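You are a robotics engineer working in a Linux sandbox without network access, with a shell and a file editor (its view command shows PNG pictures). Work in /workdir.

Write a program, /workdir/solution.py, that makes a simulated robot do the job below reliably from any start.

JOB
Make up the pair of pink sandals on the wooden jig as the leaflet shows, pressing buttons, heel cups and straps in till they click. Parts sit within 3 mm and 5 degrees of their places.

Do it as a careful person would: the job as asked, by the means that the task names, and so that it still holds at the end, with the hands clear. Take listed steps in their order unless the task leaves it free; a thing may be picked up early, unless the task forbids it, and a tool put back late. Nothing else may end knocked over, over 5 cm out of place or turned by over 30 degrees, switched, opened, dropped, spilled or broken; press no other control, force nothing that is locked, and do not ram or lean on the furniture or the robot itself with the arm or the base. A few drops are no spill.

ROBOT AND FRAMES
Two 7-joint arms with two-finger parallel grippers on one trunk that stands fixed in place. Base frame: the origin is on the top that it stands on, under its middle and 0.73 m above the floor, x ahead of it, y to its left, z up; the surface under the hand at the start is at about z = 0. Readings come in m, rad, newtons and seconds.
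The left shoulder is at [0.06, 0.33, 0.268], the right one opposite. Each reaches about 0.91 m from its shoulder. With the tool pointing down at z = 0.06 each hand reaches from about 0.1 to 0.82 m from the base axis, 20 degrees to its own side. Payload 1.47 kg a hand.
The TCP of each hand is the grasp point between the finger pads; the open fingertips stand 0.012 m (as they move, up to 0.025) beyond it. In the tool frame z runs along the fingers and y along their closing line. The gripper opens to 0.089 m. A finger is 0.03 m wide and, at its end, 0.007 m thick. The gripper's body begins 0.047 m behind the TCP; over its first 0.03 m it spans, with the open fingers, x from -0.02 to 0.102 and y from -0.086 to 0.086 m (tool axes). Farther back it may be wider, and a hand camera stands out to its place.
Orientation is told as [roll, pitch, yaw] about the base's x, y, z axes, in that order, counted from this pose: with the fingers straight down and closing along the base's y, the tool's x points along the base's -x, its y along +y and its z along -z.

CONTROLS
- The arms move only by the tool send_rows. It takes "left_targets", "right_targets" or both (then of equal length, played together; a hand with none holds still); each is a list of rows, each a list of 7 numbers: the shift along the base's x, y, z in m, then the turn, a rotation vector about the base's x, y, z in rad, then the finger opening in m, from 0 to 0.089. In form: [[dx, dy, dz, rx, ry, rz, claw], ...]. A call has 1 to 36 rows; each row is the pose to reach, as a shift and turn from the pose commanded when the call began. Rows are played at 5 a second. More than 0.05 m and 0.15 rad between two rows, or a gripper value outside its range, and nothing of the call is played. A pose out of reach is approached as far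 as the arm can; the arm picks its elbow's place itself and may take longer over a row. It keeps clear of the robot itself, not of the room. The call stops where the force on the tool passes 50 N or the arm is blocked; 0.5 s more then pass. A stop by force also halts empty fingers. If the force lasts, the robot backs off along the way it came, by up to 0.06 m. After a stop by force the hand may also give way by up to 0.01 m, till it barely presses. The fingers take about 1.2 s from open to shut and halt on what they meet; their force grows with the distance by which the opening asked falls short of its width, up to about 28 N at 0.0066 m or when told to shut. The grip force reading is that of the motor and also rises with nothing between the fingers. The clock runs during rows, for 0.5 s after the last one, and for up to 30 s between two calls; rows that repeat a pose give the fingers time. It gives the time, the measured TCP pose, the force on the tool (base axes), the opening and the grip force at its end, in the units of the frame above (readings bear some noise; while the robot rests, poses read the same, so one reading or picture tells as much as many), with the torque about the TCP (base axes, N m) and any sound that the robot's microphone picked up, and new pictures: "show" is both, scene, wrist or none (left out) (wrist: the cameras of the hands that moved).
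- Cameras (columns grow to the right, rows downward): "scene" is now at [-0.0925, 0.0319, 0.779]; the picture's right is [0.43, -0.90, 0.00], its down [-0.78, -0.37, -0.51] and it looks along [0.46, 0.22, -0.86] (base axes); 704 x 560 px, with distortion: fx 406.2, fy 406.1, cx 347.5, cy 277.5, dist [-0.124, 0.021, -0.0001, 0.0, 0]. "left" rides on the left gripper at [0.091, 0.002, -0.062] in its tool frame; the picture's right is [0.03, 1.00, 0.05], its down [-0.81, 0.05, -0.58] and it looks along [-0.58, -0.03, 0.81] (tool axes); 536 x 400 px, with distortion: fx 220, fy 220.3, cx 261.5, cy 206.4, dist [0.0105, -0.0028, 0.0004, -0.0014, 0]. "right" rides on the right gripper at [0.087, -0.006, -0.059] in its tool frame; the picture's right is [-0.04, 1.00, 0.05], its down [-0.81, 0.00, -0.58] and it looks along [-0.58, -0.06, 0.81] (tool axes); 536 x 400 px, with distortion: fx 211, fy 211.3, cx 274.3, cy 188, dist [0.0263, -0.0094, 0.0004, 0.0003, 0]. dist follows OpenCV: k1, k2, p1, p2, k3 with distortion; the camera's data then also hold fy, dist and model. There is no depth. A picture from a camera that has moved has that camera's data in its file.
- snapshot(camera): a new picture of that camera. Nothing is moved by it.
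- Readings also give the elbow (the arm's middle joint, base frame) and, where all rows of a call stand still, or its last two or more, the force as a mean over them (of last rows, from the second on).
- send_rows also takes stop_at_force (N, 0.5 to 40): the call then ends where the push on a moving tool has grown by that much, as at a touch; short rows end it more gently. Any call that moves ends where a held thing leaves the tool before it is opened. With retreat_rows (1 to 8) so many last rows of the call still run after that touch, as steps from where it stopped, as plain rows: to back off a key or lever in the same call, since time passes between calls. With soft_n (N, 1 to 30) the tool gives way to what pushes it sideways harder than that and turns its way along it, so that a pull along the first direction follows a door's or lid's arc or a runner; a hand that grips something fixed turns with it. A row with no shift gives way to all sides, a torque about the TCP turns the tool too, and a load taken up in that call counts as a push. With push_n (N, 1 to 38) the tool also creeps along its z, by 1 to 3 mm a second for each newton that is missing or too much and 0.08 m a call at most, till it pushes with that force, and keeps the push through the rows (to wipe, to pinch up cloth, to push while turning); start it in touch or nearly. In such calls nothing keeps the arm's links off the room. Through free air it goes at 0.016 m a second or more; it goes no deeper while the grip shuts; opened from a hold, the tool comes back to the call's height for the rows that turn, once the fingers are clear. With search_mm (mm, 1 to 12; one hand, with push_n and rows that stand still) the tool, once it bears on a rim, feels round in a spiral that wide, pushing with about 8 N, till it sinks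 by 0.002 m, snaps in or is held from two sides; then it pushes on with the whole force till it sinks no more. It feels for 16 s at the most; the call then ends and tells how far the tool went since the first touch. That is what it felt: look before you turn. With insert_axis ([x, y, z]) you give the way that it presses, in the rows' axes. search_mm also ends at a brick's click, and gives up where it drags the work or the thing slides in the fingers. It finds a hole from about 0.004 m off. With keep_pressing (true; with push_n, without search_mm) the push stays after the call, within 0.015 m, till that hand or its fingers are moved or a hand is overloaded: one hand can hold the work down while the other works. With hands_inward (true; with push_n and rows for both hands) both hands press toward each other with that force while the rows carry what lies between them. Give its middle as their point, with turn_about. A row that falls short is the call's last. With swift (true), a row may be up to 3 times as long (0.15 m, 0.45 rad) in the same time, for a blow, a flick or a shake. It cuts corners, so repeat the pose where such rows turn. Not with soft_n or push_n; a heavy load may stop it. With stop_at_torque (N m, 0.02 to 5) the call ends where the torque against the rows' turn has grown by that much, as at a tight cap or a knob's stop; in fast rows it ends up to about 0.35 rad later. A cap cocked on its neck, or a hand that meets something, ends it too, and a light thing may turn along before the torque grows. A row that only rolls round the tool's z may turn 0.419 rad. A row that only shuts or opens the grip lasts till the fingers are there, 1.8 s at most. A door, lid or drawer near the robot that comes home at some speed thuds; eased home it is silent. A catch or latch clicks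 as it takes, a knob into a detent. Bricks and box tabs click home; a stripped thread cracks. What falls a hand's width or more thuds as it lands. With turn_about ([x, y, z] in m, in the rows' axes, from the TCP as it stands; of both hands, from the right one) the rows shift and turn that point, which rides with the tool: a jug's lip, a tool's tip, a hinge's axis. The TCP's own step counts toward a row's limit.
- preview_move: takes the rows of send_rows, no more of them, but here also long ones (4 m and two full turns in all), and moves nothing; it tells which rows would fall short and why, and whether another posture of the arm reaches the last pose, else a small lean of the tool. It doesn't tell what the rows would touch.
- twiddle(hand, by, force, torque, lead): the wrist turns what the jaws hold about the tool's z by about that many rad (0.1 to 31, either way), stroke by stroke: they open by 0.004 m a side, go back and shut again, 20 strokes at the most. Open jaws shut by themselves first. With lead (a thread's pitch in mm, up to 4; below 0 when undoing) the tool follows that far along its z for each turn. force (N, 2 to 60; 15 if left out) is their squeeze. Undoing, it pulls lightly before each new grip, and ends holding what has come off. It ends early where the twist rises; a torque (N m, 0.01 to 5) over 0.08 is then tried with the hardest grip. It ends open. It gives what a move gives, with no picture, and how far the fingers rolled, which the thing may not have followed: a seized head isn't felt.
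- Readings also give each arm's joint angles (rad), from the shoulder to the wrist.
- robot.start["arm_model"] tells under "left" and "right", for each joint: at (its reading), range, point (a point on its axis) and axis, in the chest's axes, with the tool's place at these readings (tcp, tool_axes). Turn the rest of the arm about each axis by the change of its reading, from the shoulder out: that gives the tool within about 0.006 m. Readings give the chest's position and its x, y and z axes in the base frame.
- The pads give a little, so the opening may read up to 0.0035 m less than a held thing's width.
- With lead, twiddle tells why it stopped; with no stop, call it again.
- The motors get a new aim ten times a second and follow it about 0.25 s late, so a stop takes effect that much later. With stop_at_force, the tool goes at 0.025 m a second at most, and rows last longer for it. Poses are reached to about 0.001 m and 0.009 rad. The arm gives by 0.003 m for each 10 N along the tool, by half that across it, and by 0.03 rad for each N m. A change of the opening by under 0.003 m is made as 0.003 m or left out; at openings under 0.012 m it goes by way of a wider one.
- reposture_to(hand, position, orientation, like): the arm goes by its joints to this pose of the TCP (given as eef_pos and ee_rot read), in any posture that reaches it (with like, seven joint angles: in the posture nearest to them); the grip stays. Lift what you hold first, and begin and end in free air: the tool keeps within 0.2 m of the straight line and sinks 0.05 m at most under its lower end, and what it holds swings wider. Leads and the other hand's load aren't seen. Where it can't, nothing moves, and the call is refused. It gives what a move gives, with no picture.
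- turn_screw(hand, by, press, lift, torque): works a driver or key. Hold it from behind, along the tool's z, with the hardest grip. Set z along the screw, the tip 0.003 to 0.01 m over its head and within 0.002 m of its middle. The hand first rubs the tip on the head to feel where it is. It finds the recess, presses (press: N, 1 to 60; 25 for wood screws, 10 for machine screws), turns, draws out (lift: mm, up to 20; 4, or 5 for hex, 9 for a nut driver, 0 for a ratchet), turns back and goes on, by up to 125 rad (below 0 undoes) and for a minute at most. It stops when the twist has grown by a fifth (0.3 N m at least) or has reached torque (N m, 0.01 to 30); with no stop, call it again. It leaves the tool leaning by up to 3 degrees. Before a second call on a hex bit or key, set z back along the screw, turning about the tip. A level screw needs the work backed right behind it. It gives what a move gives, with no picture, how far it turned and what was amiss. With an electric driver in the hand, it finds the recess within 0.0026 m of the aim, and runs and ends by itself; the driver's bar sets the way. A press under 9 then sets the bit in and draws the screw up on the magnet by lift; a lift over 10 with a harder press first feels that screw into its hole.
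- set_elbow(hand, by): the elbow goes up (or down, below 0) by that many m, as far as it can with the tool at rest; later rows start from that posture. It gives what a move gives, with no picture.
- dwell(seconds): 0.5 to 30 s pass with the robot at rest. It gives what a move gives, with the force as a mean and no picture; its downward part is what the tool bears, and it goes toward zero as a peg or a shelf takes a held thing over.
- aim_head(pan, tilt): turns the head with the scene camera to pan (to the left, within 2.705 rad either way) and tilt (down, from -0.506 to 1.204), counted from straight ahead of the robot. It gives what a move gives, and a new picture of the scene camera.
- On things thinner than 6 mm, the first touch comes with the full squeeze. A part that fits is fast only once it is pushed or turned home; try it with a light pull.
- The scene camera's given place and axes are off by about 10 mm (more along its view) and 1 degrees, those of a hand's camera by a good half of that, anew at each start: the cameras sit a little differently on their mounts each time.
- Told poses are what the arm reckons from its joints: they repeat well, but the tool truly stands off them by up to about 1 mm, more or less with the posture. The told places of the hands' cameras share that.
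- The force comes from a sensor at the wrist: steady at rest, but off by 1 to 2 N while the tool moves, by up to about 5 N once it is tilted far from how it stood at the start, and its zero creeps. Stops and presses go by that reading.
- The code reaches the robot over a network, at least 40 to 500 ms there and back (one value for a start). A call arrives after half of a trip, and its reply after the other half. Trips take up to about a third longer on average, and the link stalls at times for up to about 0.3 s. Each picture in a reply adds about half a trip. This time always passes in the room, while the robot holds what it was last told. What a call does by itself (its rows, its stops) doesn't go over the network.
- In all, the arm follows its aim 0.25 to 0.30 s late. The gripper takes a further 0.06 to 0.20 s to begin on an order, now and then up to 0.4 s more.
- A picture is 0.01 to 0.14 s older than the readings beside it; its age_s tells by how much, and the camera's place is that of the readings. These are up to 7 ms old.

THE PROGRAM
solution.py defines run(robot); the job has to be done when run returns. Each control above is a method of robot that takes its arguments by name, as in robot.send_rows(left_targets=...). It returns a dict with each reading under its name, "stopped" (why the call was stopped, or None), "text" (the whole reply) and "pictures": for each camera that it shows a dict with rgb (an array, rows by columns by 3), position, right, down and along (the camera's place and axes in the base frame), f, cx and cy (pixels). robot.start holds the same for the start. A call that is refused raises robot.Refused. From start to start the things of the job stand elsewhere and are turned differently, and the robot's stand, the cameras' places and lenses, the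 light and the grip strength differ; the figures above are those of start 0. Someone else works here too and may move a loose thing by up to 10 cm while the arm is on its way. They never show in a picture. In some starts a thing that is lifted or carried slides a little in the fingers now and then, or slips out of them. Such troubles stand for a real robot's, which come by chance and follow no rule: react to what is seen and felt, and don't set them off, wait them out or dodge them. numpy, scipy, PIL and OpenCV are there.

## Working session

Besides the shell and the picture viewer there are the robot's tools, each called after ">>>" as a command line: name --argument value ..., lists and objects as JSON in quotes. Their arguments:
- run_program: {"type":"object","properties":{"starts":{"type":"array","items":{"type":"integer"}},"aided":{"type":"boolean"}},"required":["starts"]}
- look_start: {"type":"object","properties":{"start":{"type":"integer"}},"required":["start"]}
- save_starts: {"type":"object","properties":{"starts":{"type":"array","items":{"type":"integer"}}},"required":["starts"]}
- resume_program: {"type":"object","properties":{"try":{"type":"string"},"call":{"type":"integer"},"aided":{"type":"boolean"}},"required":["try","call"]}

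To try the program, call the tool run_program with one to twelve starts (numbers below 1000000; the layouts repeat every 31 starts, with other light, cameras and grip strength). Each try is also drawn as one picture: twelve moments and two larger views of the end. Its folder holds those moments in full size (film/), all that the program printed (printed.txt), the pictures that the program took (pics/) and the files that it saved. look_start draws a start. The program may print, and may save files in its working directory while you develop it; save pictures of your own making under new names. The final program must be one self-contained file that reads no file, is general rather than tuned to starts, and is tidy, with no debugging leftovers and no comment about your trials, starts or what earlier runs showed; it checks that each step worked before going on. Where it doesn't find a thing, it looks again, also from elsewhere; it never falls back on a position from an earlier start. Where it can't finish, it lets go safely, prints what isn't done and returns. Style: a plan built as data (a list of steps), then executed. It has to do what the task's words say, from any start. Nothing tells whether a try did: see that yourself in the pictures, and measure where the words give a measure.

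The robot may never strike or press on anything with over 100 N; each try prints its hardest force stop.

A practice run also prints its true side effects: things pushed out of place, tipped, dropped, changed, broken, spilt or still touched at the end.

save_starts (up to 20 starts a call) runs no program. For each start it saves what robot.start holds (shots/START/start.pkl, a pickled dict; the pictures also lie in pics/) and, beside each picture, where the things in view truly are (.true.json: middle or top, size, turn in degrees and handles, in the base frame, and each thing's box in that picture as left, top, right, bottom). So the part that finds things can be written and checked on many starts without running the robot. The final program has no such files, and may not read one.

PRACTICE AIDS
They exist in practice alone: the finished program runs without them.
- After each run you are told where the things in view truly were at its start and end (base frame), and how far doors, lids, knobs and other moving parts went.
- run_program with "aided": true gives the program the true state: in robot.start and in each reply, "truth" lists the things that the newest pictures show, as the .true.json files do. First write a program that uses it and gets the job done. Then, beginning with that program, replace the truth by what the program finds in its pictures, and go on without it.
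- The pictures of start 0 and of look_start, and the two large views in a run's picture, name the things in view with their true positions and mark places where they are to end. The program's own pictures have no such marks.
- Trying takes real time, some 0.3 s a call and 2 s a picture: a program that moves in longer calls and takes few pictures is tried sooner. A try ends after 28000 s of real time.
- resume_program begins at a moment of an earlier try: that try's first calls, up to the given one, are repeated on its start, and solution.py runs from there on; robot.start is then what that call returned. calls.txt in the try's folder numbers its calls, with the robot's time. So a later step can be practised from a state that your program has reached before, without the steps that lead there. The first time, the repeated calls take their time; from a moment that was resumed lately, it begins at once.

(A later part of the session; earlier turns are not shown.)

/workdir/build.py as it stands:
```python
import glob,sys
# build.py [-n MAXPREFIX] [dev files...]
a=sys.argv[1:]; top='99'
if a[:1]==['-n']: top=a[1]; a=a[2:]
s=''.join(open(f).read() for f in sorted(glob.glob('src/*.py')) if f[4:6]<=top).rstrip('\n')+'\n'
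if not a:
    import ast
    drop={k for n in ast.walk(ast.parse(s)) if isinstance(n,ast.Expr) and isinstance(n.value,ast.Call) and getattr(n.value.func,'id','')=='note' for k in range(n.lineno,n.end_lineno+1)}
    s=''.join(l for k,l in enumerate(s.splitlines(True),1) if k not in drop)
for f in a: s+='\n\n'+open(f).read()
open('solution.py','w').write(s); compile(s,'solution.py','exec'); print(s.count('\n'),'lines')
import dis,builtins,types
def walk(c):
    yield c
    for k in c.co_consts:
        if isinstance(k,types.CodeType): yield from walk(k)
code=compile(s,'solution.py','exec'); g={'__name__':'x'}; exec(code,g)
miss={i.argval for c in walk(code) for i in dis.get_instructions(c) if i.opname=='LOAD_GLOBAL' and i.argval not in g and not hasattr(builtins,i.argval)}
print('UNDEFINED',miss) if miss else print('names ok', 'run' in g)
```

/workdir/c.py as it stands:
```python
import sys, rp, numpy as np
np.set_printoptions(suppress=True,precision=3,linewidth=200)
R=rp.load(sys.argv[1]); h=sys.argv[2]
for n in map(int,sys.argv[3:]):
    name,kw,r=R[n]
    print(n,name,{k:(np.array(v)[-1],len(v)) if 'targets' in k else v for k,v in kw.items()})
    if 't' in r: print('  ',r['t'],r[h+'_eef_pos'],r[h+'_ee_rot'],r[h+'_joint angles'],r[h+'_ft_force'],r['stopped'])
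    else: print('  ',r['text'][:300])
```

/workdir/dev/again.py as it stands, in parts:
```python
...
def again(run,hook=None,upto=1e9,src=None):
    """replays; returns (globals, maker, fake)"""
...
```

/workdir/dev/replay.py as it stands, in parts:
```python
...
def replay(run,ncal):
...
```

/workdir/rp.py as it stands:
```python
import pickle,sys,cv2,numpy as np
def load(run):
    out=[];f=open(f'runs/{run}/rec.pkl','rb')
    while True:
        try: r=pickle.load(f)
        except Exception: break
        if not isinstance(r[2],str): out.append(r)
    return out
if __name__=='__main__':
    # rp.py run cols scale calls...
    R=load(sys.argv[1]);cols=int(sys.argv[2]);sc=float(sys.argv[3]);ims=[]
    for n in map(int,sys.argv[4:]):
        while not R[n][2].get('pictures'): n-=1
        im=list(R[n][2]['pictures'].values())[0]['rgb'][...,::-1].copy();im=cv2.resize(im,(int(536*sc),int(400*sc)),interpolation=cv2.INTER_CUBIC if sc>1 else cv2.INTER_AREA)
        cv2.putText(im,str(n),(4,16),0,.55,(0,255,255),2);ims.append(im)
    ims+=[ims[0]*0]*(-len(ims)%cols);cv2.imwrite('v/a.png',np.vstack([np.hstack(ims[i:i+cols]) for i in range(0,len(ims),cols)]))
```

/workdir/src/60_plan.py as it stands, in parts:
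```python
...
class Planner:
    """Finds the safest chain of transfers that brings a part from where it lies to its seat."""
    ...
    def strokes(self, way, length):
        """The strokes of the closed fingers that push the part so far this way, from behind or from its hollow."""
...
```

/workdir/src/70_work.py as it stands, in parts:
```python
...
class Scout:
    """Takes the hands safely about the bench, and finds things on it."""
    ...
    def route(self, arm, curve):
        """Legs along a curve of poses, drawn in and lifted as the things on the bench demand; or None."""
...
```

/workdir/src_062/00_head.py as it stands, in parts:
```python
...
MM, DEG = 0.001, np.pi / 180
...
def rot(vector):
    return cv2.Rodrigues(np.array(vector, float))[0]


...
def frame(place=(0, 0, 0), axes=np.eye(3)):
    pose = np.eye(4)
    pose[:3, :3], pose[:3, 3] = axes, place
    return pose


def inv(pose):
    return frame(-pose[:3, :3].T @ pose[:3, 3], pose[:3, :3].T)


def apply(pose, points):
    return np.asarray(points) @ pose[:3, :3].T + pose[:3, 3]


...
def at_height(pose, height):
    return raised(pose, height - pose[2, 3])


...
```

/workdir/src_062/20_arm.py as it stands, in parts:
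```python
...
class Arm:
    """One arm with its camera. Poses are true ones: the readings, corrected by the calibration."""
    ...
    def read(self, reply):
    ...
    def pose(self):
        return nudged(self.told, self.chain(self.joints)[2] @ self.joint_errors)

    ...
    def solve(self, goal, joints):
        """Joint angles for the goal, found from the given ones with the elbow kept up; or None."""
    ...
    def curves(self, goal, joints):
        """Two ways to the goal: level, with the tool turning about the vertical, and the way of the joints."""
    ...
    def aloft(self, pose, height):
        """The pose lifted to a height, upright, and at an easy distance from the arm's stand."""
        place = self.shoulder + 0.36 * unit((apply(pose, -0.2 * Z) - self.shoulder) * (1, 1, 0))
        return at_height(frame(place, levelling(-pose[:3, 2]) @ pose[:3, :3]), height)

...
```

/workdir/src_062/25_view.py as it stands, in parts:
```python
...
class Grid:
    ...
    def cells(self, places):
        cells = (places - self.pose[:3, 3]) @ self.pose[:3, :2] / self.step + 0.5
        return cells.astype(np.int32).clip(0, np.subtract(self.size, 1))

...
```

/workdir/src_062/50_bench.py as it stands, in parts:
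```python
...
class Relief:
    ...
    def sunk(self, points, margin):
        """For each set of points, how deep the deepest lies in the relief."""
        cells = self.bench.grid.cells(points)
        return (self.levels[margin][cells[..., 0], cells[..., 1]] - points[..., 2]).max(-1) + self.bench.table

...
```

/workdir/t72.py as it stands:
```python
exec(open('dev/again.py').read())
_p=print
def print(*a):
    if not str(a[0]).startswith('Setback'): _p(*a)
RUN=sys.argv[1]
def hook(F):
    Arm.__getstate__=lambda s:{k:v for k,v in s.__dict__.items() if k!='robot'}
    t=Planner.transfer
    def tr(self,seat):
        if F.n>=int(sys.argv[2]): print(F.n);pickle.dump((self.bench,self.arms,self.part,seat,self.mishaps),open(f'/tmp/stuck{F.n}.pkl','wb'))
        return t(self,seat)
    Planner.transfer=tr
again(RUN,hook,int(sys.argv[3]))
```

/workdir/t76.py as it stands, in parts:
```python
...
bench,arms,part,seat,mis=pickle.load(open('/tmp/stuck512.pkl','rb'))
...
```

>>> run_program --starts '[192,198,199,200,201,202,203,204,205,206,207,208]' --aided true

```text
start 192: the program ran to its end; ended at 1266 s after 1014 calls; force stops 0; side effects: none; picture: runs/064_start192/film.png
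truly, at the start (base frame, m): left black outsole middle [0.363, 0.556, 0.016], turned 14.0 degrees; left cork midsole middle [0.337, 0.671, 0.004], turned 3.0 degrees; left cream footbed middle [0.4, 0.761, 0.002], turned -11.0 degrees; right black outsole middle [0.323, 0.217, 0.016], turned 3.0 degrees; right cork midsole middle [0.303, 0.074, 0.004], turned -15.0 degrees; right cream footbed middle [0.232, -0.038, 0.002], turned 12.0 degrees; teal cushion button middle [0.203, 0.429, 0.003], turned -137.0 degrees; teal cushion button middle [0.161, 0.365, 0.003], turned 85.0 degrees; pink heel cup middle [0.506, 0.565, 0.023], turned -6.0 degrees; pink buckle strap middle [0.197, 0.571, 0.007], turned 74.0 degrees; pink flower strap middle [0.601, 0.655, 0.008], turned -111.0 degrees; teal cushion button middle [0.182, 0.233, 0.003], turned 69.0 degrees; teal cushion button middle [0.254, 0.469, 0.003], turned 56.0 degrees; pink heel cup middle [0.539, -0.025, 0.019], turned 147.0 degrees; pink buckle strap middle [0.434, -0.068, 0.007], turned -2.0 degrees; pink flower strap middle [0.532, 0.091, 0.008], turned -97.0 degrees
truly, at the end (base frame, m): left black outsole middle [0.413, 0.441, 0.03], turned -5.0 degrees; left cork midsole middle [0.413, 0.441, 0.027], turned -5.0 degrees; left cream footbed middle [0.412, 0.441, 0.038], turned -5.0 degrees; right black outsole middle [0.401, 0.323, 0.03], turned -6.0 degrees; right cork midsole middle [0.401, 0.322, 0.027], turned -6.0 degrees; right cream footbed middle [0.401, 0.323, 0.038], turned -6.0 degrees; teal cushion button middle [0.431, 0.439, 0.048], turned 46.0 degrees; pink heel cup middle [0.355, 0.446, 0.056], turned -5.0 degrees; pink buckle strap middle [0.406, 0.444, 0.062], turned -5.0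 degrees; pink flower strap middle [0.454, 0.437, 0.056], turned -5.0 degrees; teal cushion button middle [0.355, 0.446, 0.048], turned 62.0 degrees; pink heel cup middle [0.343, 0.328, 0.056], turned -6.0 degrees; pink buckle strap middle [0.394, 0.32, 0.062], turned -6.0 degrees; pink flower strap middle [0.443, 0.319, 0.056], turned -6.0 degrees; finisher leaflet middle [0.562, -0.423, 0.133], turned -96.0 degrees; yellow sanding drum middle [0.325, -0.236, 0.012], turned -104.0 degrees
Both sandals are made up.

start 198: the program ran to its end; ended at 1399 s after 1002 calls; force stops 0; side effects: none; picture: runs/064_start198/film.png
truly, at the start (base frame, m): left black outsole middle [0.297, 0.235, 0.008], turned 4.0 degrees; left cork midsole middle [0.22, 0.317, -0.003], turned 26.0 degrees; left cream footbed middle [0.252, 0.438, -0.005], turned 5.0 degrees; right black outsole middle [0.305, -0.113, 0.008], turned -13.0 degrees; right cork midsole middle [0.315, -0.23, -0.003], turned 28.0 degrees; right cream footbed middle [0.233, -0.347, -0.005], turned -12.0 degrees; teal cushion button middle [0.136, 0.196, -0.005], turned 27.0 degrees; teal cushion button middle [0.103, 0.054, -0.005], turned -72.0 degrees; pink heel cup middle [0.434, 0.257, 0.015], turned 4.0 degrees; pink buckle strap middle [0.561, 0.427, 0.0], turned -120.0 degrees; pink flower strap middle [0.515, 0.353, 0.0], turned -51.0 degrees; teal cushion button middle [0.162, -0.036, -0.005], turned 145.0 degrees; pink heel cup middle [0.575, -0.185, 0.011], turned 128.0 degrees; pink buckle strap middle [0.491, -0.381, 0.0], turned -144.0 degrees; pink flower strap middle [0.657, -0.298, 0.0], turned 82.0 degrees; sandal leaflet middle [0.608, 0.085, 0.121], turned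 -87.0 degrees
truly, at the end (base frame, m): left black outsole middle [0.363, 0.116, 0.022], turned 4.0 degrees; left cork midsole middle [0.362, 0.116, 0.019], turned 4.0 degrees; left cream footbed middle [0.362, 0.116, 0.03], turned 5.0 degrees; right black outsole middle [0.371, -0.001, 0.022], turned 3.0 degrees; right cork midsole middle [0.371, -0.001, 0.019], turned 3.0 degrees; right cream footbed middle [0.37, -0.001, 0.03], turned 3.0 degrees; teal cushion button middle [0.306, 0.112, 0.04], turned -95.0 degrees; teal cushion button middle [0.38, 0.117, 0.04], turned 38.0 degrees; pink heel cup middle [0.306, 0.112, 0.048], turned 4.0 degrees; pink buckle strap middle [0.355, 0.118, 0.053], turned 4.0 degrees; pink flower strap middle [0.403, 0.119, 0.047], turned 4.0 degrees; teal cushion button middle [0.314, -0.004, 0.04], turned -177.0 degrees; teal cushion button middle [0.388, -0.001, 0.04], turned -126.0 degrees; pink heel cup middle [0.314, -0.004, 0.048], turned 3.0 degrees; pink buckle strap middle [0.364, -0.004, 0.053], turned 3.0 degrees; pink flower strap middle [0.411, 0.002, 0.047], turned 3.0 degrees
Both sandals are made up.

start 199: the program ran to its end; ended at 1188 s after 917 calls; force stops 0; side effects: none; picture: runs/064_start199/film.png
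truly, at the start (base frame, m): left black outsole middle [0.332, -0.119, 0.011], turned 18.0 degrees; left cork midsole middle [0.296, 0.349, 0.0], turned 1.0 degrees; left cream footbed middle [0.332, 0.441, -0.002], turned -19.0 degrees; right black outsole middle [0.312, 0.263, 0.011], turned -12.0 degrees; right cork midsole middle [0.195, -0.218, 0.0], turned -11.0 degrees; right cream footbed middle [0.225, -0.338, -0.002], turned 4.0 degrees; teal cushion button middle [0.07, -0.047, -0.002], turned -48.0 degrees; teal cushion button middle [0.236, 0.215, -0.002], turned -66.0 degrees; pink heel cup middle [0.472, 0.263, 0.017], turned -4.0 degrees; pink buckle strap middle [0.593, 0.328, 0.002], turned 37.0 degrees; pink flower strap middle [0.616, 0.432, 0.003], turned 100.0 degrees; teal cushion button middle [0.151, -0.007, -0.002], turned 58.0 degrees; teal cushion button middle [0.183, 0.041, -0.002], turned -4.0 degrees; pink heel cup middle [0.544, -0.191, 0.013], turned -12.0 degrees; pink buckle strap middle [0.446, -0.21, 0.022], turned -4.0 degrees; pink flower strap middle [0.517, -0.317, 0.003], turned 173.0 degrees
truly, at the end (base frame, m): left black outsole middle [0.383, 0.127, 0.024], turned -3.0 degrees; left cork midsole middle [0.383, 0.126, 0.021], turned -3.0 degrees; left cream footbed middle [0.383, 0.126, 0.032], turned -3.0 degrees; right black outsole middle [0.375, 0.015, 0.024], turned -4.0 degrees; right cork midsole middle [0.375, 0.015, 0.021], turned -4.0 degrees; right cream footbed middle [0.374, 0.015, 0.032], turned -4.0 degrees; teal cushion button middle [0.32, 0.018, 0.041], turned 73.0 degrees; teal cushion button middle [0.329, 0.13, 0.041], turned -20.0 degrees; pink heel cup middle [0.329, 0.13, 0.049],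 turned -3.0 degrees; pink buckle strap middle [0.377, 0.13, 0.053], turned 177.0 degrees; pink flower strap middle [0.422, 0.124, 0.048], turned 177.0 degrees; teal cushion button middle [0.392, 0.013, 0.041], turned -58.0 degrees; teal cushion button middle [0.4, 0.126, 0.041], turned 82.0 degrees; pink heel cup middle [0.32, 0.018, 0.049], turned -4.0 degrees; pink buckle strap middle [0.368, 0.012, 0.053], turned -4.0 degrees; pink flower strap middle [0.414, 0.012, 0.048], turned -4.0 degrees
Both sandals are made up.

start 200: the program ran to its end; ended at 1052 s after 786 calls; force stops 0; side effects: none; picture: runs/064_start200/film.png
truly, at the start (base frame, m): left black outsole middle [0.196, 0.169, 0.011], turned 12.0 degrees; left cork midsole middle [0.279, 0.322, 0.0], turned -1.0 degrees; left cream footbed middle [0.208, 0.464, -0.002], turned -83.0 degrees; right black outsole middle [0.343, -0.171, 0.011], turned 8.0 degrees; right cork midsole middle [0.14, -0.192, 0.0], turned 23.0 degrees; right cream footbed middle [0.358, -0.357, -0.002], turned 14.0 degrees; teal cushion button middle [0.316, -0.256, -0.002], turned 81.0 degrees; teal cushion button middle [0.207, -0.015, -0.002], turned -95.0 degrees; pink heel cup middle [0.53, 0.365, 0.013], turned 164.0 degrees; pink buckle strap middle [0.413, 0.329, 0.022], turned 8.0 degrees; pink flower strap middle [0.3, 0.42, 0.003], turned -158.0 degrees; teal cushion button middle [0.14, -0.096, -0.002], turned 76.0 degrees; teal cushion button middle [0.252, -0.081, -0.002], turned 117.0 degrees; pink heel cup middle [0.473, -0.14, 0.017], turned 8.0 degrees; pink buckle strap middle [0.64, -0.263, 0.002], turned 25.0 degrees; pink flower strap middle [0.403, -0.255, 0.003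], turned -123.0 degrees
truly, at the end (base frame, m): left black outsole middle [0.359, 0.1, 0.024], turned 7.0 degrees; left cork midsole middle [0.358, 0.1, 0.021], turned 7.0 degrees; left cream footbed middle [0.358, 0.101, 0.032], turned 7.0 degrees; right black outsole middle [0.375, -0.012, 0.024], turned 7.0 degrees; right cork midsole middle [0.375, -0.012, 0.021], turned 7.0 degrees; right cream footbed middle [0.375, -0.011, 0.032], turned 7.0 degrees; teal cushion button middle [0.32, -0.019, 0.041], turned 109.0 degrees; teal cushion button middle [0.304, 0.094, 0.041], turned -25.0 degrees; pink heel cup middle [0.304, 0.094, 0.049], turned 7.0 degrees; pink buckle strap middle [0.351, 0.103, 0.054], turned -173.0 degrees; pink flower strap middle [0.397, 0.105, 0.048], turned 7.0 degrees; teal cushion button middle [0.375, 0.103, 0.041], turned -2.0 degrees; pink heel cup middle [0.321, -0.018, 0.049], turned 7.0 degrees; pink buckle strap middle [0.369, -0.015, 0.054], turned 7.0 degrees; pink flower strap middle [0.414, -0.007, 0.048], turned 6.0 degrees; blue hand screw middle [0.229, 0.595, 0.034], turned -82.0 degrees
Both sandals are made up.

start 201: the program ran to its end; ended at 1245 s after 963 calls; force stops 0; side effects: none; picture: runs/064_start201/film.png
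truly, at the start (base frame, m): left black outsole middle [0.372, 0.558, 0.017], turned -6.0 degrees; left cork midsole middle [0.4, 0.769, 0.005], turned -5.0 degrees; left cream footbed middle [0.237, -0.007, 0.003], turned -13.0 degrees; right black outsole middle [0.289, 0.228, 0.017], turned -12.0 degrees; right cork midsole middle [0.368, 0.678, 0.005], turned 167.0 degrees; right cream footbed middle [0.329, 0.121, 0.003], turned 0.0 degrees; teal cushion button middle [0.179, 0.352, 0.003], turned -172.0 degrees; pink heel cup middle [0.531, 0.547, 0.024], turned -8.0 degrees; pink buckle strap middle [0.723, 0.626, 0.008], turned -29.0 degrees; pink flower strap middle [0.56, 0.726, 0.024], turned -8.0 degrees; teal cushion button middle [0.282, 0.512, 0.003], turned -80.0 degrees; teal cushion button middle [0.185, 0.159, 0.003], turned -179.0 degrees; pink heel cup middle [0.584, 0.079, 0.02], turned 54.0 degrees; pink buckle strap middle [0.445, -0.093, 0.008], turned 149.0 degrees; pink flower strap middle [0.596, -0.045, 0.008], turned 76.0 degrees; blue spacer middle [0.348, -0.087, 0.006], turned -104.0 degrees
truly, at the end (base frame, m): left black outsole middle [0.434, 0.432, 0.032], turned -8.0 degrees; left cork midsole middle [0.434, 0.432, 0.029], turned -8.0 degrees; left cream footbed middle [0.434, 0.432, 0.04], turned -8.0 degrees; right black outsole middle [0.418, 0.309, 0.032], turned -7.0 degrees; right cork midsole middle [0.418, 0.309, 0.029], turned -7.0 degrees; right cream footbed middle [0.417, 0.31, 0.04], turned -7.0 degrees; teal cushion button middle [0.453, 0.43, 0.05], turned 121.0 degrees; pink heel cup middle [0.374, 0.441, 0.059], turned -8.0 degrees; pink buckle strap middle [0.427, 0.436, 0.065], turned -8.0 degrees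; pink flower strap middle [0.477, 0.426, 0.059], turned 172.0 degrees; teal cushion button middle [0.374, 0.441, 0.05], turned -127.0 degrees; teal cushion button middle [0.357, 0.316, 0.05], turned 60.0 degrees; pink heel cup middle [0.357, 0.316, 0.059], turned -7.0 degrees; pink buckle strap middle [0.41, 0.307, 0.065], turned -7.0 degrees; pink flower strap middle [0.461, 0.305, 0.059], turned -6.0 degrees; finisher leaflet middle [0.555, -0.438, 0.131], turned -98.0 degrees
Both sandals are made up.

start 202: the program ran to its end; ended at 1687 s after 1037 calls; force stops 1, the hardest at 52 N; side effects: none; picture: runs/064_start202/film.png
truly, at the start (base frame, m): left black outsole middle [0.41, 0.46, 0.015], turned 8.0 degrees; left cork midsole middle [0.417, 0.564, 0.004], turned 5.0 degrees; left cream footbed middle [0.304, 0.711, 0.002], turned -177.0 degrees; right black outsole middle [0.359, 0.128, 0.015], turned -4.0 degrees; right cork midsole middle [0.275, -0.12, 0.004], turned -19.0 degrees; right cream footbed middle [0.281, 0.0, 0.002], turned -20.0 degrees; teal cushion button middle [0.149, 0.241, 0.003], turned -42.0 degrees; teal cushion button middle [0.265, 0.474, 0.003], turned -13.0 degrees; pink heel cup middle [0.545, 0.48, 0.022], turned -8.0 degrees; pink buckle strap middle [0.642, 0.544, 0.007], turned -60.0 degrees; pink flower strap middle [0.661, 0.663, 0.008], turned 155.0 degrees; teal cushion button middle [0.203, 0.377, 0.003], turned 53.0 degrees; teal cushion button middle [0.293, 0.28, 0.003], turned -11.0 degrees; pink heel cup middle [0.487, 0.089, 0.022], turned -8.0 degrees; pink buckle strap middle [0.481, 0.012, 0.027], turned -8.0 degrees; pink flower strap middle [0.526, -0.171, 0.008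], turned 68.0 degrees
truly, at the end (base frame, m): left black outsole middle [0.444, 0.352, 0.028], turned -9.0 degrees; left cork midsole middle [0.444, 0.353, 0.026], turned -8.0 degrees; left cream footbed middle [0.444, 0.352, 0.036], turned -9.0 degrees; right black outsole middle [0.428, 0.241, 0.028], turned -9.0 degrees; right cork midsole middle [0.428, 0.241, 0.026], turned -9.0 degrees; right cream footbed middle [0.427, 0.241, 0.036], turned -9.0 degrees; teal cushion button middle [0.374, 0.249, 0.045], turned -120.0 degrees; teal cushion button middle [0.39, 0.361, 0.045], turned -3.0 degrees; pink heel cup middle [0.39, 0.361, 0.053], turned -9.0 degrees; pink buckle strap middle [0.438, 0.356, 0.058], turned 172.0 degrees; pink flower strap middle [0.483, 0.346, 0.053], turned 171.0 degrees; teal cushion button middle [0.461, 0.35, 0.045], turned 15.0 degrees; teal cushion button middle [0.445, 0.238, 0.045], turned 106.0 degrees; pink heel cup middle [0.374, 0.249, 0.053], turned -9.0 degrees; pink buckle strap middle [0.42, 0.239, 0.058], turned -9.0 degrees; pink flower strap middle [0.466, 0.235, 0.053], turned -9.0 degrees
Both sandals are made up.

start 203: the program ran to its end; ended at 1266 s after 814 calls; force stops 0; side effects: none; picture: runs/064_start203/film.png
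truly, at the start (base frame, m): left black outsole middle [0.448, 0.567, 0.017], turned -8.0 degrees; left cork midsole middle [0.507, 0.767, 0.006], turned 168.0 degrees; left cream footbed middle [0.391, 0.67, 0.004], turned 4.0 degrees; right black outsole middle [0.384, 0.212, 0.017], turned -15.0 degrees; right cork midsole middle [0.37, 0.115, 0.006], turned -18.0 degrees; right cream footbed middle [0.255, 0.01, 0.004], turned -5.0 degrees; teal cushion button middle [0.245, 0.344, 0.004], turned -2.0 degrees; teal cushion button middle [0.268, 0.566, 0.004], turned 29.0 degrees; pink heel cup middle [0.603, 0.561, 0.024], turned -11.0 degrees; pink buckle strap middle [0.752, 0.612, 0.008], turned -27.0 degrees; pink flower strap middle [0.771, 0.707, 0.009], turned -82.0 degrees; teal cushion button middle [0.321, 0.408, 0.004], turned -120.0 degrees; pink heel cup middle [0.659, -0.004, 0.02], turned -1.0 degrees; pink buckle strap middle [0.677, 0.087, 0.008], turned 152.0 degrees; pink flower strap middle [0.143, 0.198, 0.009], turned -124.0 degrees; blue spacer middle [0.4, -0.066, 0.007], turned -77.0 degrees
truly, at the end (base frame, m): left black outsole middle [0.498, 0.445, 0.031], turned -12.0 degrees; left cork midsole middle [0.498, 0.446, 0.028], turned -12.0 degrees; left cream footbed middle [0.498, 0.446, 0.039], turned -12.0 degrees; right black outsole middle [0.475, 0.329, 0.031], turned -11.0 degrees; right cork midsole middle [0.475, 0.33, 0.028], turned -10.0 degrees; right cream footbed middle [0.475, 0.329, 0.039], turned -10.0 degrees; teal cushion button middle [0.418, 0.34, 0.049], turned 168.0 degrees; pink heel cup middle [0.442, 0.458, 0.057], turned -12.0 degrees; pink buckle strap middle [0.283, 0.347, 0.008], turned 0.0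 degrees; pink flower strap middle [0.771, 0.707, 0.009], turned -82.0 degrees; teal cushion button middle [0.492, 0.326, 0.049], turned -30.0 degrees; teal cushion button middle [0.516, 0.442, 0.049], turned -152.0 degrees; pink heel cup middle [0.419, 0.339, 0.057], turned -10.0 degrees; pink buckle strap middle [0.677, 0.087, 0.008], turned 152.0 degrees; pink flower strap middle [0.143, 0.198, 0.009], turned -124.0 degrees; finisher leaflet middle [0.56, -0.429, 0.126], turned -101.0 degrees
Not done: place the buckle strap of the left sandal; press the buckle strap of the left sandal; plac

start 204: the program ran to its end; ended at 2100 s after 1345 calls; force stops 0; side effects: none; picture: runs/064_start204/film.png
truly, at the start (base frame, m): left black outsole middle [0.248, -0.066, 0.011], turned -173.0 degrees; left cork midsole middle [0.227, 0.412, -0.002], turned 8.0 degrees; left cream footbed middle [0.219, 0.515, -0.004], turned 4.0 degrees; right black outsole middle [0.226, 0.289, 0.011], turned 3.0 degrees; right cork midsole middle [0.313, -0.285, -0.002], turned -14.0 degrees; right cream footbed middle [0.192, -0.202, -0.004], turned -164.0 degrees; teal cushion button middle [0.123, 0.197, -0.003], turned 9.0 degrees; teal cushion button middle [0.027, 0.211, -0.003], turned -43.0 degrees; pink heel cup middle [0.475, 0.458, 0.013], turned 124.0 degrees; pink buckle strap middle [0.572, 0.519, 0.002], turned 110.0 degrees; pink flower strap middle [0.391, 0.514, 0.018], turned 7.0 degrees; teal cushion button middle [0.172, 0.003, -0.003], turned 171.0 degrees; teal cushion button middle [0.161, 0.152, -0.003], turned 130.0 degrees; pink heel cup middle [0.628, -0.196, 0.013], turned 68.0 degrees; pink buckle strap middle [0.379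, -0.064, 0.002], turned -179.0 degrees; pink flower strap middle [0.623, -0.113, 0.002], turned 174.0 degrees
truly, at the end (base frame, m): left black outsole middle [0.344, 0.198, 0.025], turned 8.0 degrees; left cork midsole middle [0.343, 0.198, 0.023], turned 8.0 degrees; left cream footbed middle [0.343, 0.198, 0.034], turned 8.0 degrees; right black outsole middle [0.36, 0.075, 0.025], turned 7.0 degrees; right cork midsole middle [0.36, 0.075, 0.023], turned 8.0 degrees; right cream footbed middle [0.36, 0.075, 0.034], turned 7.0 degrees; teal cushion button middle [0.363, 0.201, 0.044], turned 38.0 degrees; teal cushion button middle [0.283, 0.19, 0.044], turned 78.0 degrees; pink heel cup middle [0.283, 0.19, 0.053], turned 8.0 degrees; pink buckle strap middle [0.336, 0.2, 0.059], turned 8.0 degrees; pink flower strap middle [0.387, 0.204, 0.053], turned 8.0 degrees; teal cushion button middle [0.3, 0.067, 0.044], turned -175.0 degrees; teal cushion button middle [0.379, 0.077, 0.044], turned -39.0 degrees; pink heel cup middle [0.3, 0.067, 0.053], turned 7.0 degrees; pink buckle strap middle [0.353, 0.071, 0.059], turned 7.0 degrees; pink flower strap middle [0.404, 0.081, 0.053], turned 7.0 degrees
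Both sandals are made up.

start 205: the program ran to its end; ended at 1224 s after 926 calls; force stops 0; side effects: none; picture: runs/064_start205/film.png
truly, at the start (base frame, m): left black outsole middle [0.294, 0.205, 0.011], turned -19.0 degrees; left cork midsole middle [0.336, 0.297, 0.0], turned -11.0 degrees; left cream footbed middle [0.352, 0.403, -0.002], turned 13.0 degrees; right black outsole middle [0.291, -0.136, 0.011], turned 10.0 degrees; right cork midsole middle [0.307, -0.261, 0.0], turned 1.0 degrees; right cream footbed middle [0.333, -0.347, -0.002], turned 2.0 degrees; teal cushion button middle [0.259, 0.114, -0.002], turned -83.0 degrees; teal cushion button middle [0.294, -0.045, -0.002], turned 148.0 degrees; pink heel cup middle [0.502, 0.224, 0.018], turned -3.0 degrees; pink buckle strap middle [0.638, 0.29, 0.003], turned 178.0 degrees; pink flower strap middle [0.629, 0.404, 0.003], turned -168.0 degrees; teal cushion button middle [0.198, -0.024, -0.002], turned -65.0 degrees; teal cushion button middle [0.158, 0.225, -0.002], turned 132.0 degrees; pink heel cup middle [0.554, -0.279, 0.013], turned -95.0 degrees; pink buckle strap middle [0.352, -0.424, 0.003], turned 163.0 degrees; pink flower strap middle [0.574, -0.36, 0.003], turned 52.0 degrees
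truly, at the end (base frame, m): left black outsole middle [0.413, 0.087, 0.024], turned -4.0 degrees; left cork midsole middle [0.413, 0.087, 0.022], turned -4.0 degrees; left cream footbed middle [0.413, 0.088, 0.032], turned -3.0 degrees; right black outsole middle [0.405, -0.025, 0.024], turned -4.0 degrees; right cork midsole middle [0.405, -0.025, 0.022], turned -4.0 degrees; right cream footbed middle [0.405, -0.026, 0.032], turned -4.0 degrees; teal cushion button middle [0.43, 0.087, 0.041], turned 119.0 degrees; teal cushion button middle [0.35, -0.022, 0.041], turned 113.0 degrees; pink heel cup middle [0.359, 0.091, 0.049], turned -4.0 degrees; pink buckle strap middle [0.407, 0.091, 0.054], turned 177.0 degrees; pink flower strap middle [0.629, 0.404, 0.003], turned -168.0 degrees; teal cushion button middle [0.422, -0.027, 0.041], turned -123.0 degrees; teal cushion button middle [0.358, 0.091, 0.041], turned -62.0 degrees; pink heel cup middle [0.35, -0.023, 0.049], turned -3.0 degrees; pink buckle strap middle [0.683, -0.245, 0.003], turned -150.0 degrees; pink flower strap middle [0.574, -0.36, 0.003], turned 52.0 degrees
Not done: place the buckle strap of the right sandal; press the buckle strap of the right sandal; pl

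start 206: the program ran to its end; ended at 1539 s after 1094 calls; force stops 1, the hardest at 50 N; side effects: none; picture: runs/064_start206/film.png
truly, at the start (base frame, m): left black outsole middle [0.284, 0.165, 0.009], turned -4.0 degrees; left cork midsole middle [0.224, 0.264, -0.002], turned 5.0 degrees; left cream footbed middle [0.4, -0.393, -0.004], turned 107.0 degrees; right black outsole middle [0.275, -0.165, 0.009], turned 16.0 degrees; right cork midsole middle [0.248, 0.381, -0.002], turned -172.0 degrees; right cream footbed middle [0.213, -0.297, -0.004], turned 173.0 degrees; teal cushion button middle [0.136, -0.093, -0.004], turned 139.0 degrees; teal cushion button middle [0.184, 0.042, -0.004], turned -32.0 degrees; pink heel cup middle [0.115, 0.053, 0.011], turned -139.0 degrees; pink buckle strap middle [0.448, 0.276, 0.021], turned 2.0 degrees; pink flower strap middle [0.563, 0.308, 0.001], turned 108.0 degrees; teal cushion button middle [0.234, -0.068, -0.004], turned -97.0 degrees; teal cushion button middle [0.245, -0.11, -0.004], turned 175.0 degrees; pink heel cup middle [0.459, -0.195, 0.016], turned 2.0 degrees; pink buckle strap middle [0.568, -0.379, 0.0], turned 25.0 degrees; pink flower strap middle [0.302, -0.399, 0.001], turned -47.0 degrees
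truly, at the end (base frame, m): left black outsole middle [0.369, 0.055, 0.022], turned 3.0 degrees; left cork midsole middle [0.369, 0.055, 0.02], turned 3.0 degrees; left cream footbed middle [0.369, 0.055, 0.03], turned 3.0 degrees; right black outsole middle [0.375, -0.059, 0.022], turned 2.0 degrees; right cork midsole middle [0.375, -0.059, 0.02], turned 2.0 degrees; right cream footbed middle [0.375, -0.058, 0.03], turned 2.0 degrees; teal cushion button middle [0.387, 0.057, 0.04], turned -140.0 degrees; teal cushion button middle [0.313, 0.053, 0.04], turned 45.0 degrees; pink heel cup middle [0.313, 0.053, 0.047], turned 3.0 degrees; pink buckle strap middle [0.362, 0.058, 0.053], turned 3.0 degrees; pink flower strap middle [0.409, 0.057, 0.047], turned -177.0 degrees; teal cushion button middle [0.392, -0.059, 0.04], turned -141.0 degrees; teal cushion button middle [0.319, -0.061, 0.04], turned -155.0 degrees; pink heel cup middle [0.319, -0.06, 0.047], turned 2.0 degrees; pink buckle strap middle [0.368, -0.061, 0.053], turned 2.0 degrees; pink flower strap middle [0.415, -0.057, 0.047], turned 2.0 degrees
Both sandals are made up.

start 207: the program ran to its end; ended at 1197 s after 872 calls; force stops 0; side effects: none; picture: runs/064_start207/film.png
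truly, at the start (base frame, m): left black outsole middle [0.234, -0.043, 0.008], turned 168.0 degrees; left cork midsole middle [0.323, 0.445, -0.003], turned -14.0 degrees; left cream footbed middle [0.244, -0.213, -0.005], turned -2.0 degrees; right black outsole middle [0.222, 0.333, 0.008], turned -153.0 degrees; right cork midsole middle [0.307, -0.129, -0.003], turned 10.0 degrees; right cream footbed middle [0.333, 0.53, -0.005], turned 161.0 degrees; teal cushion button middle [0.132, 0.17, -0.005], turned 141.0 degrees; pink heel cup middle [0.48, 0.337, 0.015], turned -3.0 degrees; pink buckle strap middle [0.589, 0.331, 0.0], turned -162.0 degrees; pink flower strap middle [0.661, 0.434, 0.0], turned -97.0 degrees; teal cushion button middle [0.377, -0.017, -0.005], turned -115.0 degrees; teal cushion button middle [0.153, 0.099, -0.005], turned 85.0 degrees; pink heel cup middle [0.463, -0.059, 0.015], turned -3.0 degrees; pink buckle strap middle [0.518, -0.245, 0.0], turned 15.0 degrees; pink flower strap middle [0.461, -0.221, 0.014], turned -3.0 degrees; sandal leaflet middle [0.624, 0.058, 0.119], turned -90.0 degrees
truly, at the end (base frame, m): left black outsole middle [0.393, 0.198, 0.021], turned -2.0 degrees; left cork midsole middle [0.393, 0.198, 0.019], turned -2.0 degrees; left cream footbed middle [0.393, 0.198, 0.029], turned -2.0 degrees; right black outsole middle [0.388, 0.086, 0.021], turned -3.0 degrees; right cork midsole middle [0.388, 0.086, 0.019], turned -4.0 degrees; right cream footbed middle [0.388, 0.086, 0.029], turned -4.0 degrees; teal cushion button middle [0.41, 0.197, 0.038], turned -55.0 degrees; teal cushion button middle [0.339, 0.2, 0.038], turned -173.0 degrees; pink heel cup middle [0.339, 0.2, 0.046], turned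 -2.0 degrees; pink buckle strap middle [0.387, 0.201, 0.051], turned 178.0 degrees; pink flower strap middle [0.432, 0.196, 0.046], turned 178.0 degrees; teal cushion button middle [0.334, 0.089, 0.038], turned 55.0 degrees; teal cushion button middle [0.405, 0.084, 0.038], turned 19.0 degrees; pink heel cup middle [0.334, 0.089, 0.046], turned -4.0 degrees; pink buckle strap middle [0.381, 0.084, 0.051], turned -4.0 degrees; pink flower strap middle [0.427, 0.084, 0.046], turned 176.0 degrees
Both sandals are made up.

start 208: the program ran to its end; ended at 1038 s after 821 calls; force stops 0; side effects: none; picture: runs/064_start208/film.png
truly, at the start (base frame, m): left black outsole middle [0.222, 0.221, 0.01], turned -15.0 degrees; left cork midsole middle [0.251, -0.352, -0.002], turned 22.0 degrees; left cream footbed middle [0.306, 0.435, -0.004], turned 4.0 degrees; right black outsole middle [0.247, -0.104, 0.01], turned -180.0 degrees; right cork midsole middle [0.217, 0.326, -0.002], turned -171.0 degrees; right cream footbed middle [0.217, -0.251, -0.004], turned 16.0 degrees; teal cushion button middle [0.128, 0.093, -0.004], turned 19.0 degrees; teal cushion button middle [0.24, 0.126, -0.004], turned 174.0 degrees; pink heel cup middle [0.529, 0.45, 0.012], turned -139.0 degrees; pink buckle strap middle [0.439, 0.333, 0.022], turned 3.0 degrees; pink flower strap middle [0.566, 0.341, 0.002], turned 39.0 degrees; teal cushion button middle [0.344, -0.253, -0.004], turned -159.0 degrees; teal cushion button middle [0.245, -0.008, -0.004], turned -84.0 degrees; pink heel cup middle [0.577, -0.243, 0.012], turned -61.0 degrees; pink buckle strap middle [0.439, -0.085, 0.018], turned -63.0 degrees; pink flower strap middle [0.47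, -0.394, 0.002], turned -88.0 degrees
truly, at the end (base frame, m): left black outsole middle [0.366, 0.113, 0.024], turned 3.0 degrees; left cork midsole middle [0.366, 0.113, 0.021], turned 3.0 degrees; left cream footbed middle [0.365, 0.114, 0.032], turned 4.0 degrees; right black outsole middle [0.374, -0.006, 0.024], turned 3.0 degrees; right cork midsole middle [0.374, -0.006, 0.021], turned 3.0 degrees; right cream footbed middle [0.373, -0.006, 0.032], turned 4.0 degrees; teal cushion button middle [0.384, 0.115, 0.042], turned -14.0 degrees; teal cushion button middle [0.307, 0.11, 0.042], turned -123.0 degrees; pink heel cup middle [0.307, 0.11, 0.051], turned 4.0 degrees; pink buckle strap middle [0.358, 0.116, 0.056], turned -177.0 degrees; pink flower strap middle [0.408, 0.116, 0.05], turned 4.0 degrees; teal cushion button middle [0.315, -0.01, 0.042], turned -114.0 degrees; teal cushion button middle [0.392, -0.005, 0.042], turned -42.0 degrees; pink heel cup middle [0.315, -0.01, 0.051], turned 4.0 degrees; pink buckle strap middle [0.367, -0.01, 0.056], turned 3.0 degrees; pink flower strap middle [0.416, -0.003, 0.05], turned 3.0 degrees
Both sandals are made up.
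```

```bash
cd /workdir && python build.py >/dev/null; grep "passed its limit\|leant" runs/064*/log.txt | cut -c1-170; python lg.py 064_start203 | cut -c1-130 | tail -16;  python lg.py 064_start205 | cut -c1-130 | tail -16
```

```text
runs/064_start202/log.txt:[739 t1175]   > stopped in row 2 (left hand): the force on the tool passed its limit at 52 N (the readings are from after the stop); the command
runs/064_start202/log.txt:[739 t1175] PRINT Setback: stopped in row 2 (left hand): the force on the tool passed its limit at 52 N (the readings are from after the stop); 
runs/064_start206/log.txt:[486 t680]   > heard: snap | stopped in row 5 (left hand): the force on the tool passed its limit at 50 N (the readings are from after the stop)
358 the button didn't click <press button of left>
445 ! miss button (0, 0) <place button of left>
450 ! miss button (-1, 0)
458 ! miss button (1, 0)
465 ! miss button (0, -1)
484 the button didn't go onto its seat
679 ! miss heel cup (0, 0) <place heel cup of right>
701 ! stroke [0.8 0.6 0.03] [0.7 0.66 0.03] [0.74 0.63 0.03] -0.819 [-0.3 0.1 0.6] <place buckle strap of left>
702 the buckle strap had to be pushed into the open
751 the held thing left the tool <place buckle strap of left>
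812 the left arm finds no way up <place buckle strap of left>
812 the left arm finds no way up <place buckle strap of left>
812 the left arm finds no way up <place buckle strap of left>
812 the left arm finds no way up
814 Not done: place the buckle strap of the left sandal; press the buckle strap of the left sandal; place the buckle strap of the 
814 real 1548.6916031837463 cpu 181.343556281
56 stock -0.005 165.096 Counter() [('outsole', (0.6))] <place outsole of left>
106 stock -0.006 165.119 Counter() []
635 the held thing left the tool <place buckle strap of right>
662 the buckle strap leaves no room for a grip <place buckle strap of right>
670 the buckle strap leaves no room for a grip <place buckle strap of right>
678 the buckle strap leaves no room for a grip <place buckle strap of right>
747 stock -0.006 165.119 Counter() [('buckle strap', (0.5))] <place buckle strap of right>
773 stock -0.006 165.119 Counter() [('buckle strap', (0.55))]
871 stock -0.006 165.119 Counter() [('buckle strap', (0.47))] <place buckle strap of right>
896 stock -0.006 165.119 Counter() [('buckle strap', (0.52))]
926 Not done: place the buckle strap of the right sandal; press the buckle strap of the right sandal; place the flower strap of th
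926 real 1405.0234439373016 cpu 229.74805632
```

```bash
cd /workdir && python lg.py 064_start203 790 813 | cut -c1-170 | head -20; python c.py 064_start203 left 811 812 | cut -c1-240; python lg.py 064_start202 715 742 | cut -c1-170; python c.py 064_start202 left 738 739 | cut -c1-220
```

```text
792 confirm buckle strap 0.815 200 [0.03 0.59 -0.05 -2.19 -0.5 0.72] vs truth [-0.33 -0.2 -0.29] 180
796 down [-0.35 0.05 -0.12 -2.91 2.4 -2.95] [-0.2 -0.1 -0.1]
798 grip 45.025 44.8 [-0.3 0.1 0.2]
801 held buckle strap 0.73 0.732 [0.29 -0.16 0.04 2.95 -2.01 -3.02]
802 route 0.172 buckle strap 0.001
804 held buckle strap 0.724 0.728 [0.42 -0.15 0.08 2.48 0.8 -5.48]
806 set -2.0 [0.2 -0.12 0.63 6.73 -3.16 1.43] [0. -0.2 0.3]
810 confirm buckle strap 0.678 182 [-0.32 0.19 -0.01 -0.74 -0.95 2.46] vs truth [-1.12 0.28 0.28] 90
810 transfer buckle strap left False 3.287 [0.28 0.35 0.01] [0.49 0.6 0.01] 0.045 60.042 30.0
811 route 0.149 None 0.0
812 PRINT Setback: the left arm finds no way up
812 ===== place the buckle strap of the left sandal
812 transfer buckle strap left False 4.137 [0.28 0.35 0.01] [0.49 0.6 0.01] 0.045 60.042 30.0
812 PRINT Setback: the left arm finds no way up
812 ===== place the buckle strap of the left sandal
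812 transfer buckle strap left False 4.45 [0.28 0.35 0.01] [0.49 0.6 0.01] 0.045 30.042 60.0
812 PRINT Setback: the left arm finds no way up
812 ===== place the buckle strap of the left sandal
812 PRINT Setback: the left arm finds no way up
812 ===== place the buckle strap of the left sandal
811 preview_move {'left_targets': (array([-0.   ,  0.026,  0.008,  0.004, -0.008, -3.137,  0.055]), 25)}
   every row is in reach
812 send_rows {'left_targets': (array([-0.   ,  0.026,  0.008,  0.004, -0.008, -3.137,  0.055]), 25)}
   1234.6 [0.2822, 0.3524, 0.0858] [-0.017, 1.047, 1.557] [-1.401, 0.784, 0.611, 2.255, -2.824, -1.033, 0.525] [-0.6, 0.2, 0.0] None
721  > heard: snap
721 dab 1
722 ===== place the flower strap of the left sandal
722 transfer flower strap left False 5.691 [0.66 0.66 0.01] [0.38 0.11 0.01] 0.058 1.79 0.026
723 route 0.191 None 0.003
726 confirm flower strap 0.679 148 [-0.19 -0.3 0.05 -0.08 0.54 -2.] vs truth [0.31 -0.05 -0.73] 88
730 down [0.05 0.13 0.28 1.56 -0.71 2.54] [0.2 0.5 -0.4]
732 grip 57.643 57.6 [0. 0.3 -0.2]
735 held flower strap 0.458 0.508 [0.02 -0.24 -0.07 -0.3 -1.23 -0.6]
736 route 0.153 flower strap 0.017
738 held flower strap 0.5 0.528 [-0.11 0.21 0.08 0.82 -7.07 8.84]
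739  > the force on the tool passed its limit at 52 N (the readings are from after the stop)
739 PRINT Setback: the force on the tool passed its limit at 52 N (the readings are from after the stop)
740 route 0.158 flower strap 0.001
742 PRINT Setback: the flower strap has left the fingers
738 snapshot {'camera': 'left'}
   taken
739 send_rows {'left_targets': (array([ 0.001, -0.   , -0.028, -0.004,  0.003,  0.011,  0.05 ]), 2)}
   1175.2 [0.3773, 0.1094, 0.0369] [-0.005, 0.005, 1.054] [1.244, 0.138, -0.614, 2.557, 0.185, 0.473, -1.618] [-0.1, 0.7, 2.9] stopped in row 2 (left hand): the force on the tool passed its limit at 52 N (the readings ar
```

```bash
cd /workdir && python - <<'E'
import rp,cv2,numpy as np
ims=[]
for run,ns in (('064_start202',(738,742)),('064_start205',(658,662))):
    R=rp.load(run)
    for n in ns:
        while not R[n][2].get('pictures'): n-=1
        ims.append(list(R[n][2]['pictures'].values())[0]['rgb'][...,::-1])
    del R
cv2.imwrite('v/a.png',np.vstack([np.hstack(ims[:2]),np.hstack(ims[2:])]))
E
cat > t83.py <<'E'
exec(open('dev/again.py').read())
_p=print
def print(*a):
    if 'no way up' in str(a[0]): raise Done
    if not str(a[0]).startswith('Setback'): _p(*a)
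def hook(F): Arm.__getstate__=lambda s:{k:v for k,v in s.__dict__.items() if k!='robot'}
M,F=again('064_start203',hook)
pickle.dump((M.bench,M.arms),open('/tmp/flip203.pkl','wb'))
a=M.arms[0];here=a.aloft(a.pose,.34);q=a.solve(here,a.joints);print(F.n,here[:3,3],q,a.limits)
if q is not None: print([M.route(a,c) is not None for c in a.curves(here,q)])
E
OMP_NUM_THREADS=1 python t83.py & OMP_NUM_THREADS=1 python t72.py 064_start205 660 664; wait
```

```text
662
812 [0.33 0.57 0.34] None [[-2.98 -1.95 -2.98  0.02 -2.98 -1.59 -2.98]
 [ 2.98  1.99  2.98  3.09  2.98  3.04  2.98]]
```

View /workdir/v/a.png

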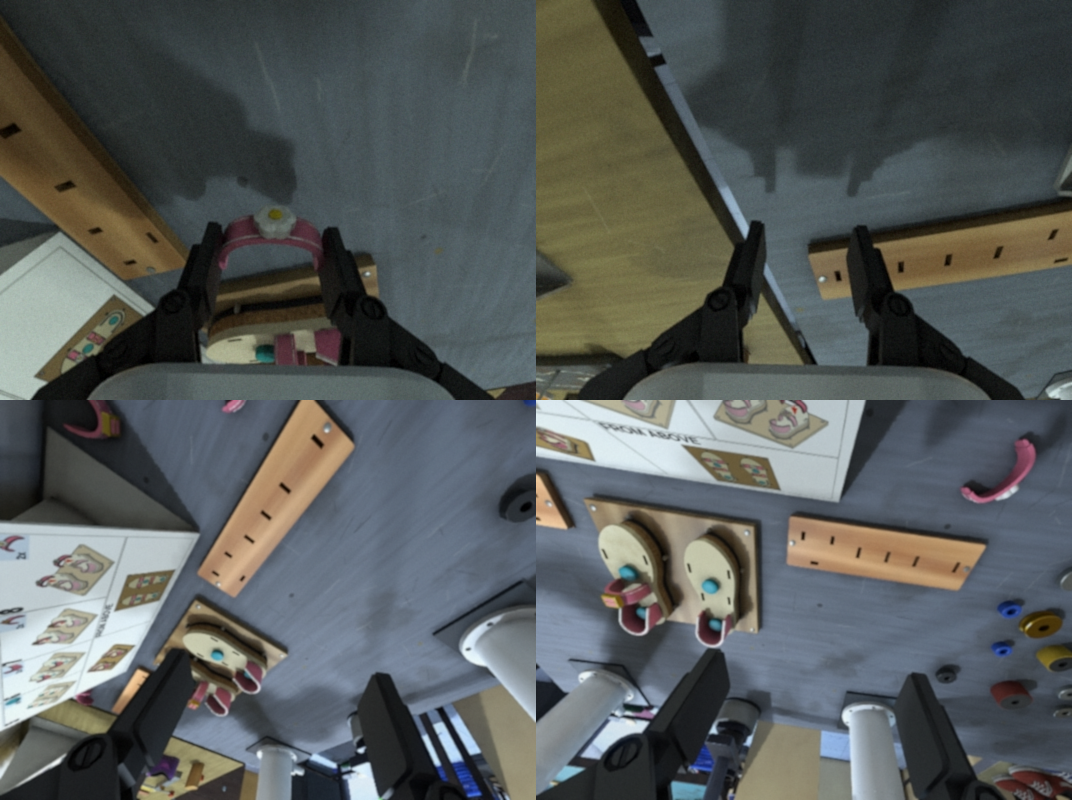

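```bash
cd /workdir; cat > t84.py <<'E'
exec(open('dev/replay.py').read())
def note(*a,**k): pass
b,arms=pickle.load(open('/tmp/flip203.pkl','rb'));M=Scout.__new__(Scout);M.bench,M.arms,M.hold=b,arms,None;a=arms[0]
for nm,h in (('aloftpos',frame(a.aloft(a.pose,.34)[:3,3],a.pose[:3,:3])),('up',at_height(a.pose,.34)),('up.25',at_height(a.pose,.25))):
    q=a.solve(h,a.joints);print(nm,q,q is not None and [M.route(a,c) is not None for c in a.curves(h,q)])
b,arms,part,seat,mis=pickle.load(open('/tmp/stuck662.pkl','rb'));P=Planner(b,arms,part,mis)
print(apply(inv(b.jig.pose),part.middle),part.pose[2,:3],P.relief.sunk(part.skin,SNUG))
c=b.grid.cells(part.middle);print((b.heights[c[0]-24:c[0]+40:8,c[1]-16:c[1]+20:4]*100).astype(int));print(b.doubts[c[0]-24:c[0]+40,c[1]-16:c[1]+20].mean())
sk=apply(inv(b.jig.pose),part.skin);print(sk.min(0)*1000,sk.max(0)*1000)
for hd in range(150,301,30):
    way=rot(Z*hd*DEG)@X;S=list(P.strokes(way,.06));print(hd,round(P.relief.sunk(np.vstack([part.skin+s*.06*way for s in(.5,1)]),SNUG),3),len(S))
E
OMP_NUM_THREADS=1 python t84.py
```

```text
aloftpos None False
up [ 1.12 -0.95 -1.29  2.12 -2.98 -1.38  1.55] [True, True]
up.25 [-0.83  0.19  0.01  2.33 -2.51 -1.53  0.4 ] [True, True]
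[ 0.29 -0.26  0.01] [ 1.   -0.01  0.02] 0.00019764040093173986
[[  0   0   0   0   0   0   0   0  15]
 [  0   0   0   0   0   0   0   0   0]
 [  0   0   0   0   0   0   0   0   0]
 [  0   0   0   0   0   0   0   0   0]
 [  0   0   0   0   0   0   0   0   0]
 [  0   0   0   0   0   0   0   0   0]
 [100 100 100 100 100 100 100 100 100]
 [100 100 100 100 100 100 100 100 100]]
0.0032291666666666666
[ 264.69 -278.87    0.06] [ 319.47 -233.41   19.2 ]
150 0.2 0
180 0.0 10
210 0.0 8
240 0.0 8
270 0.0 9
300 1.0 1
```

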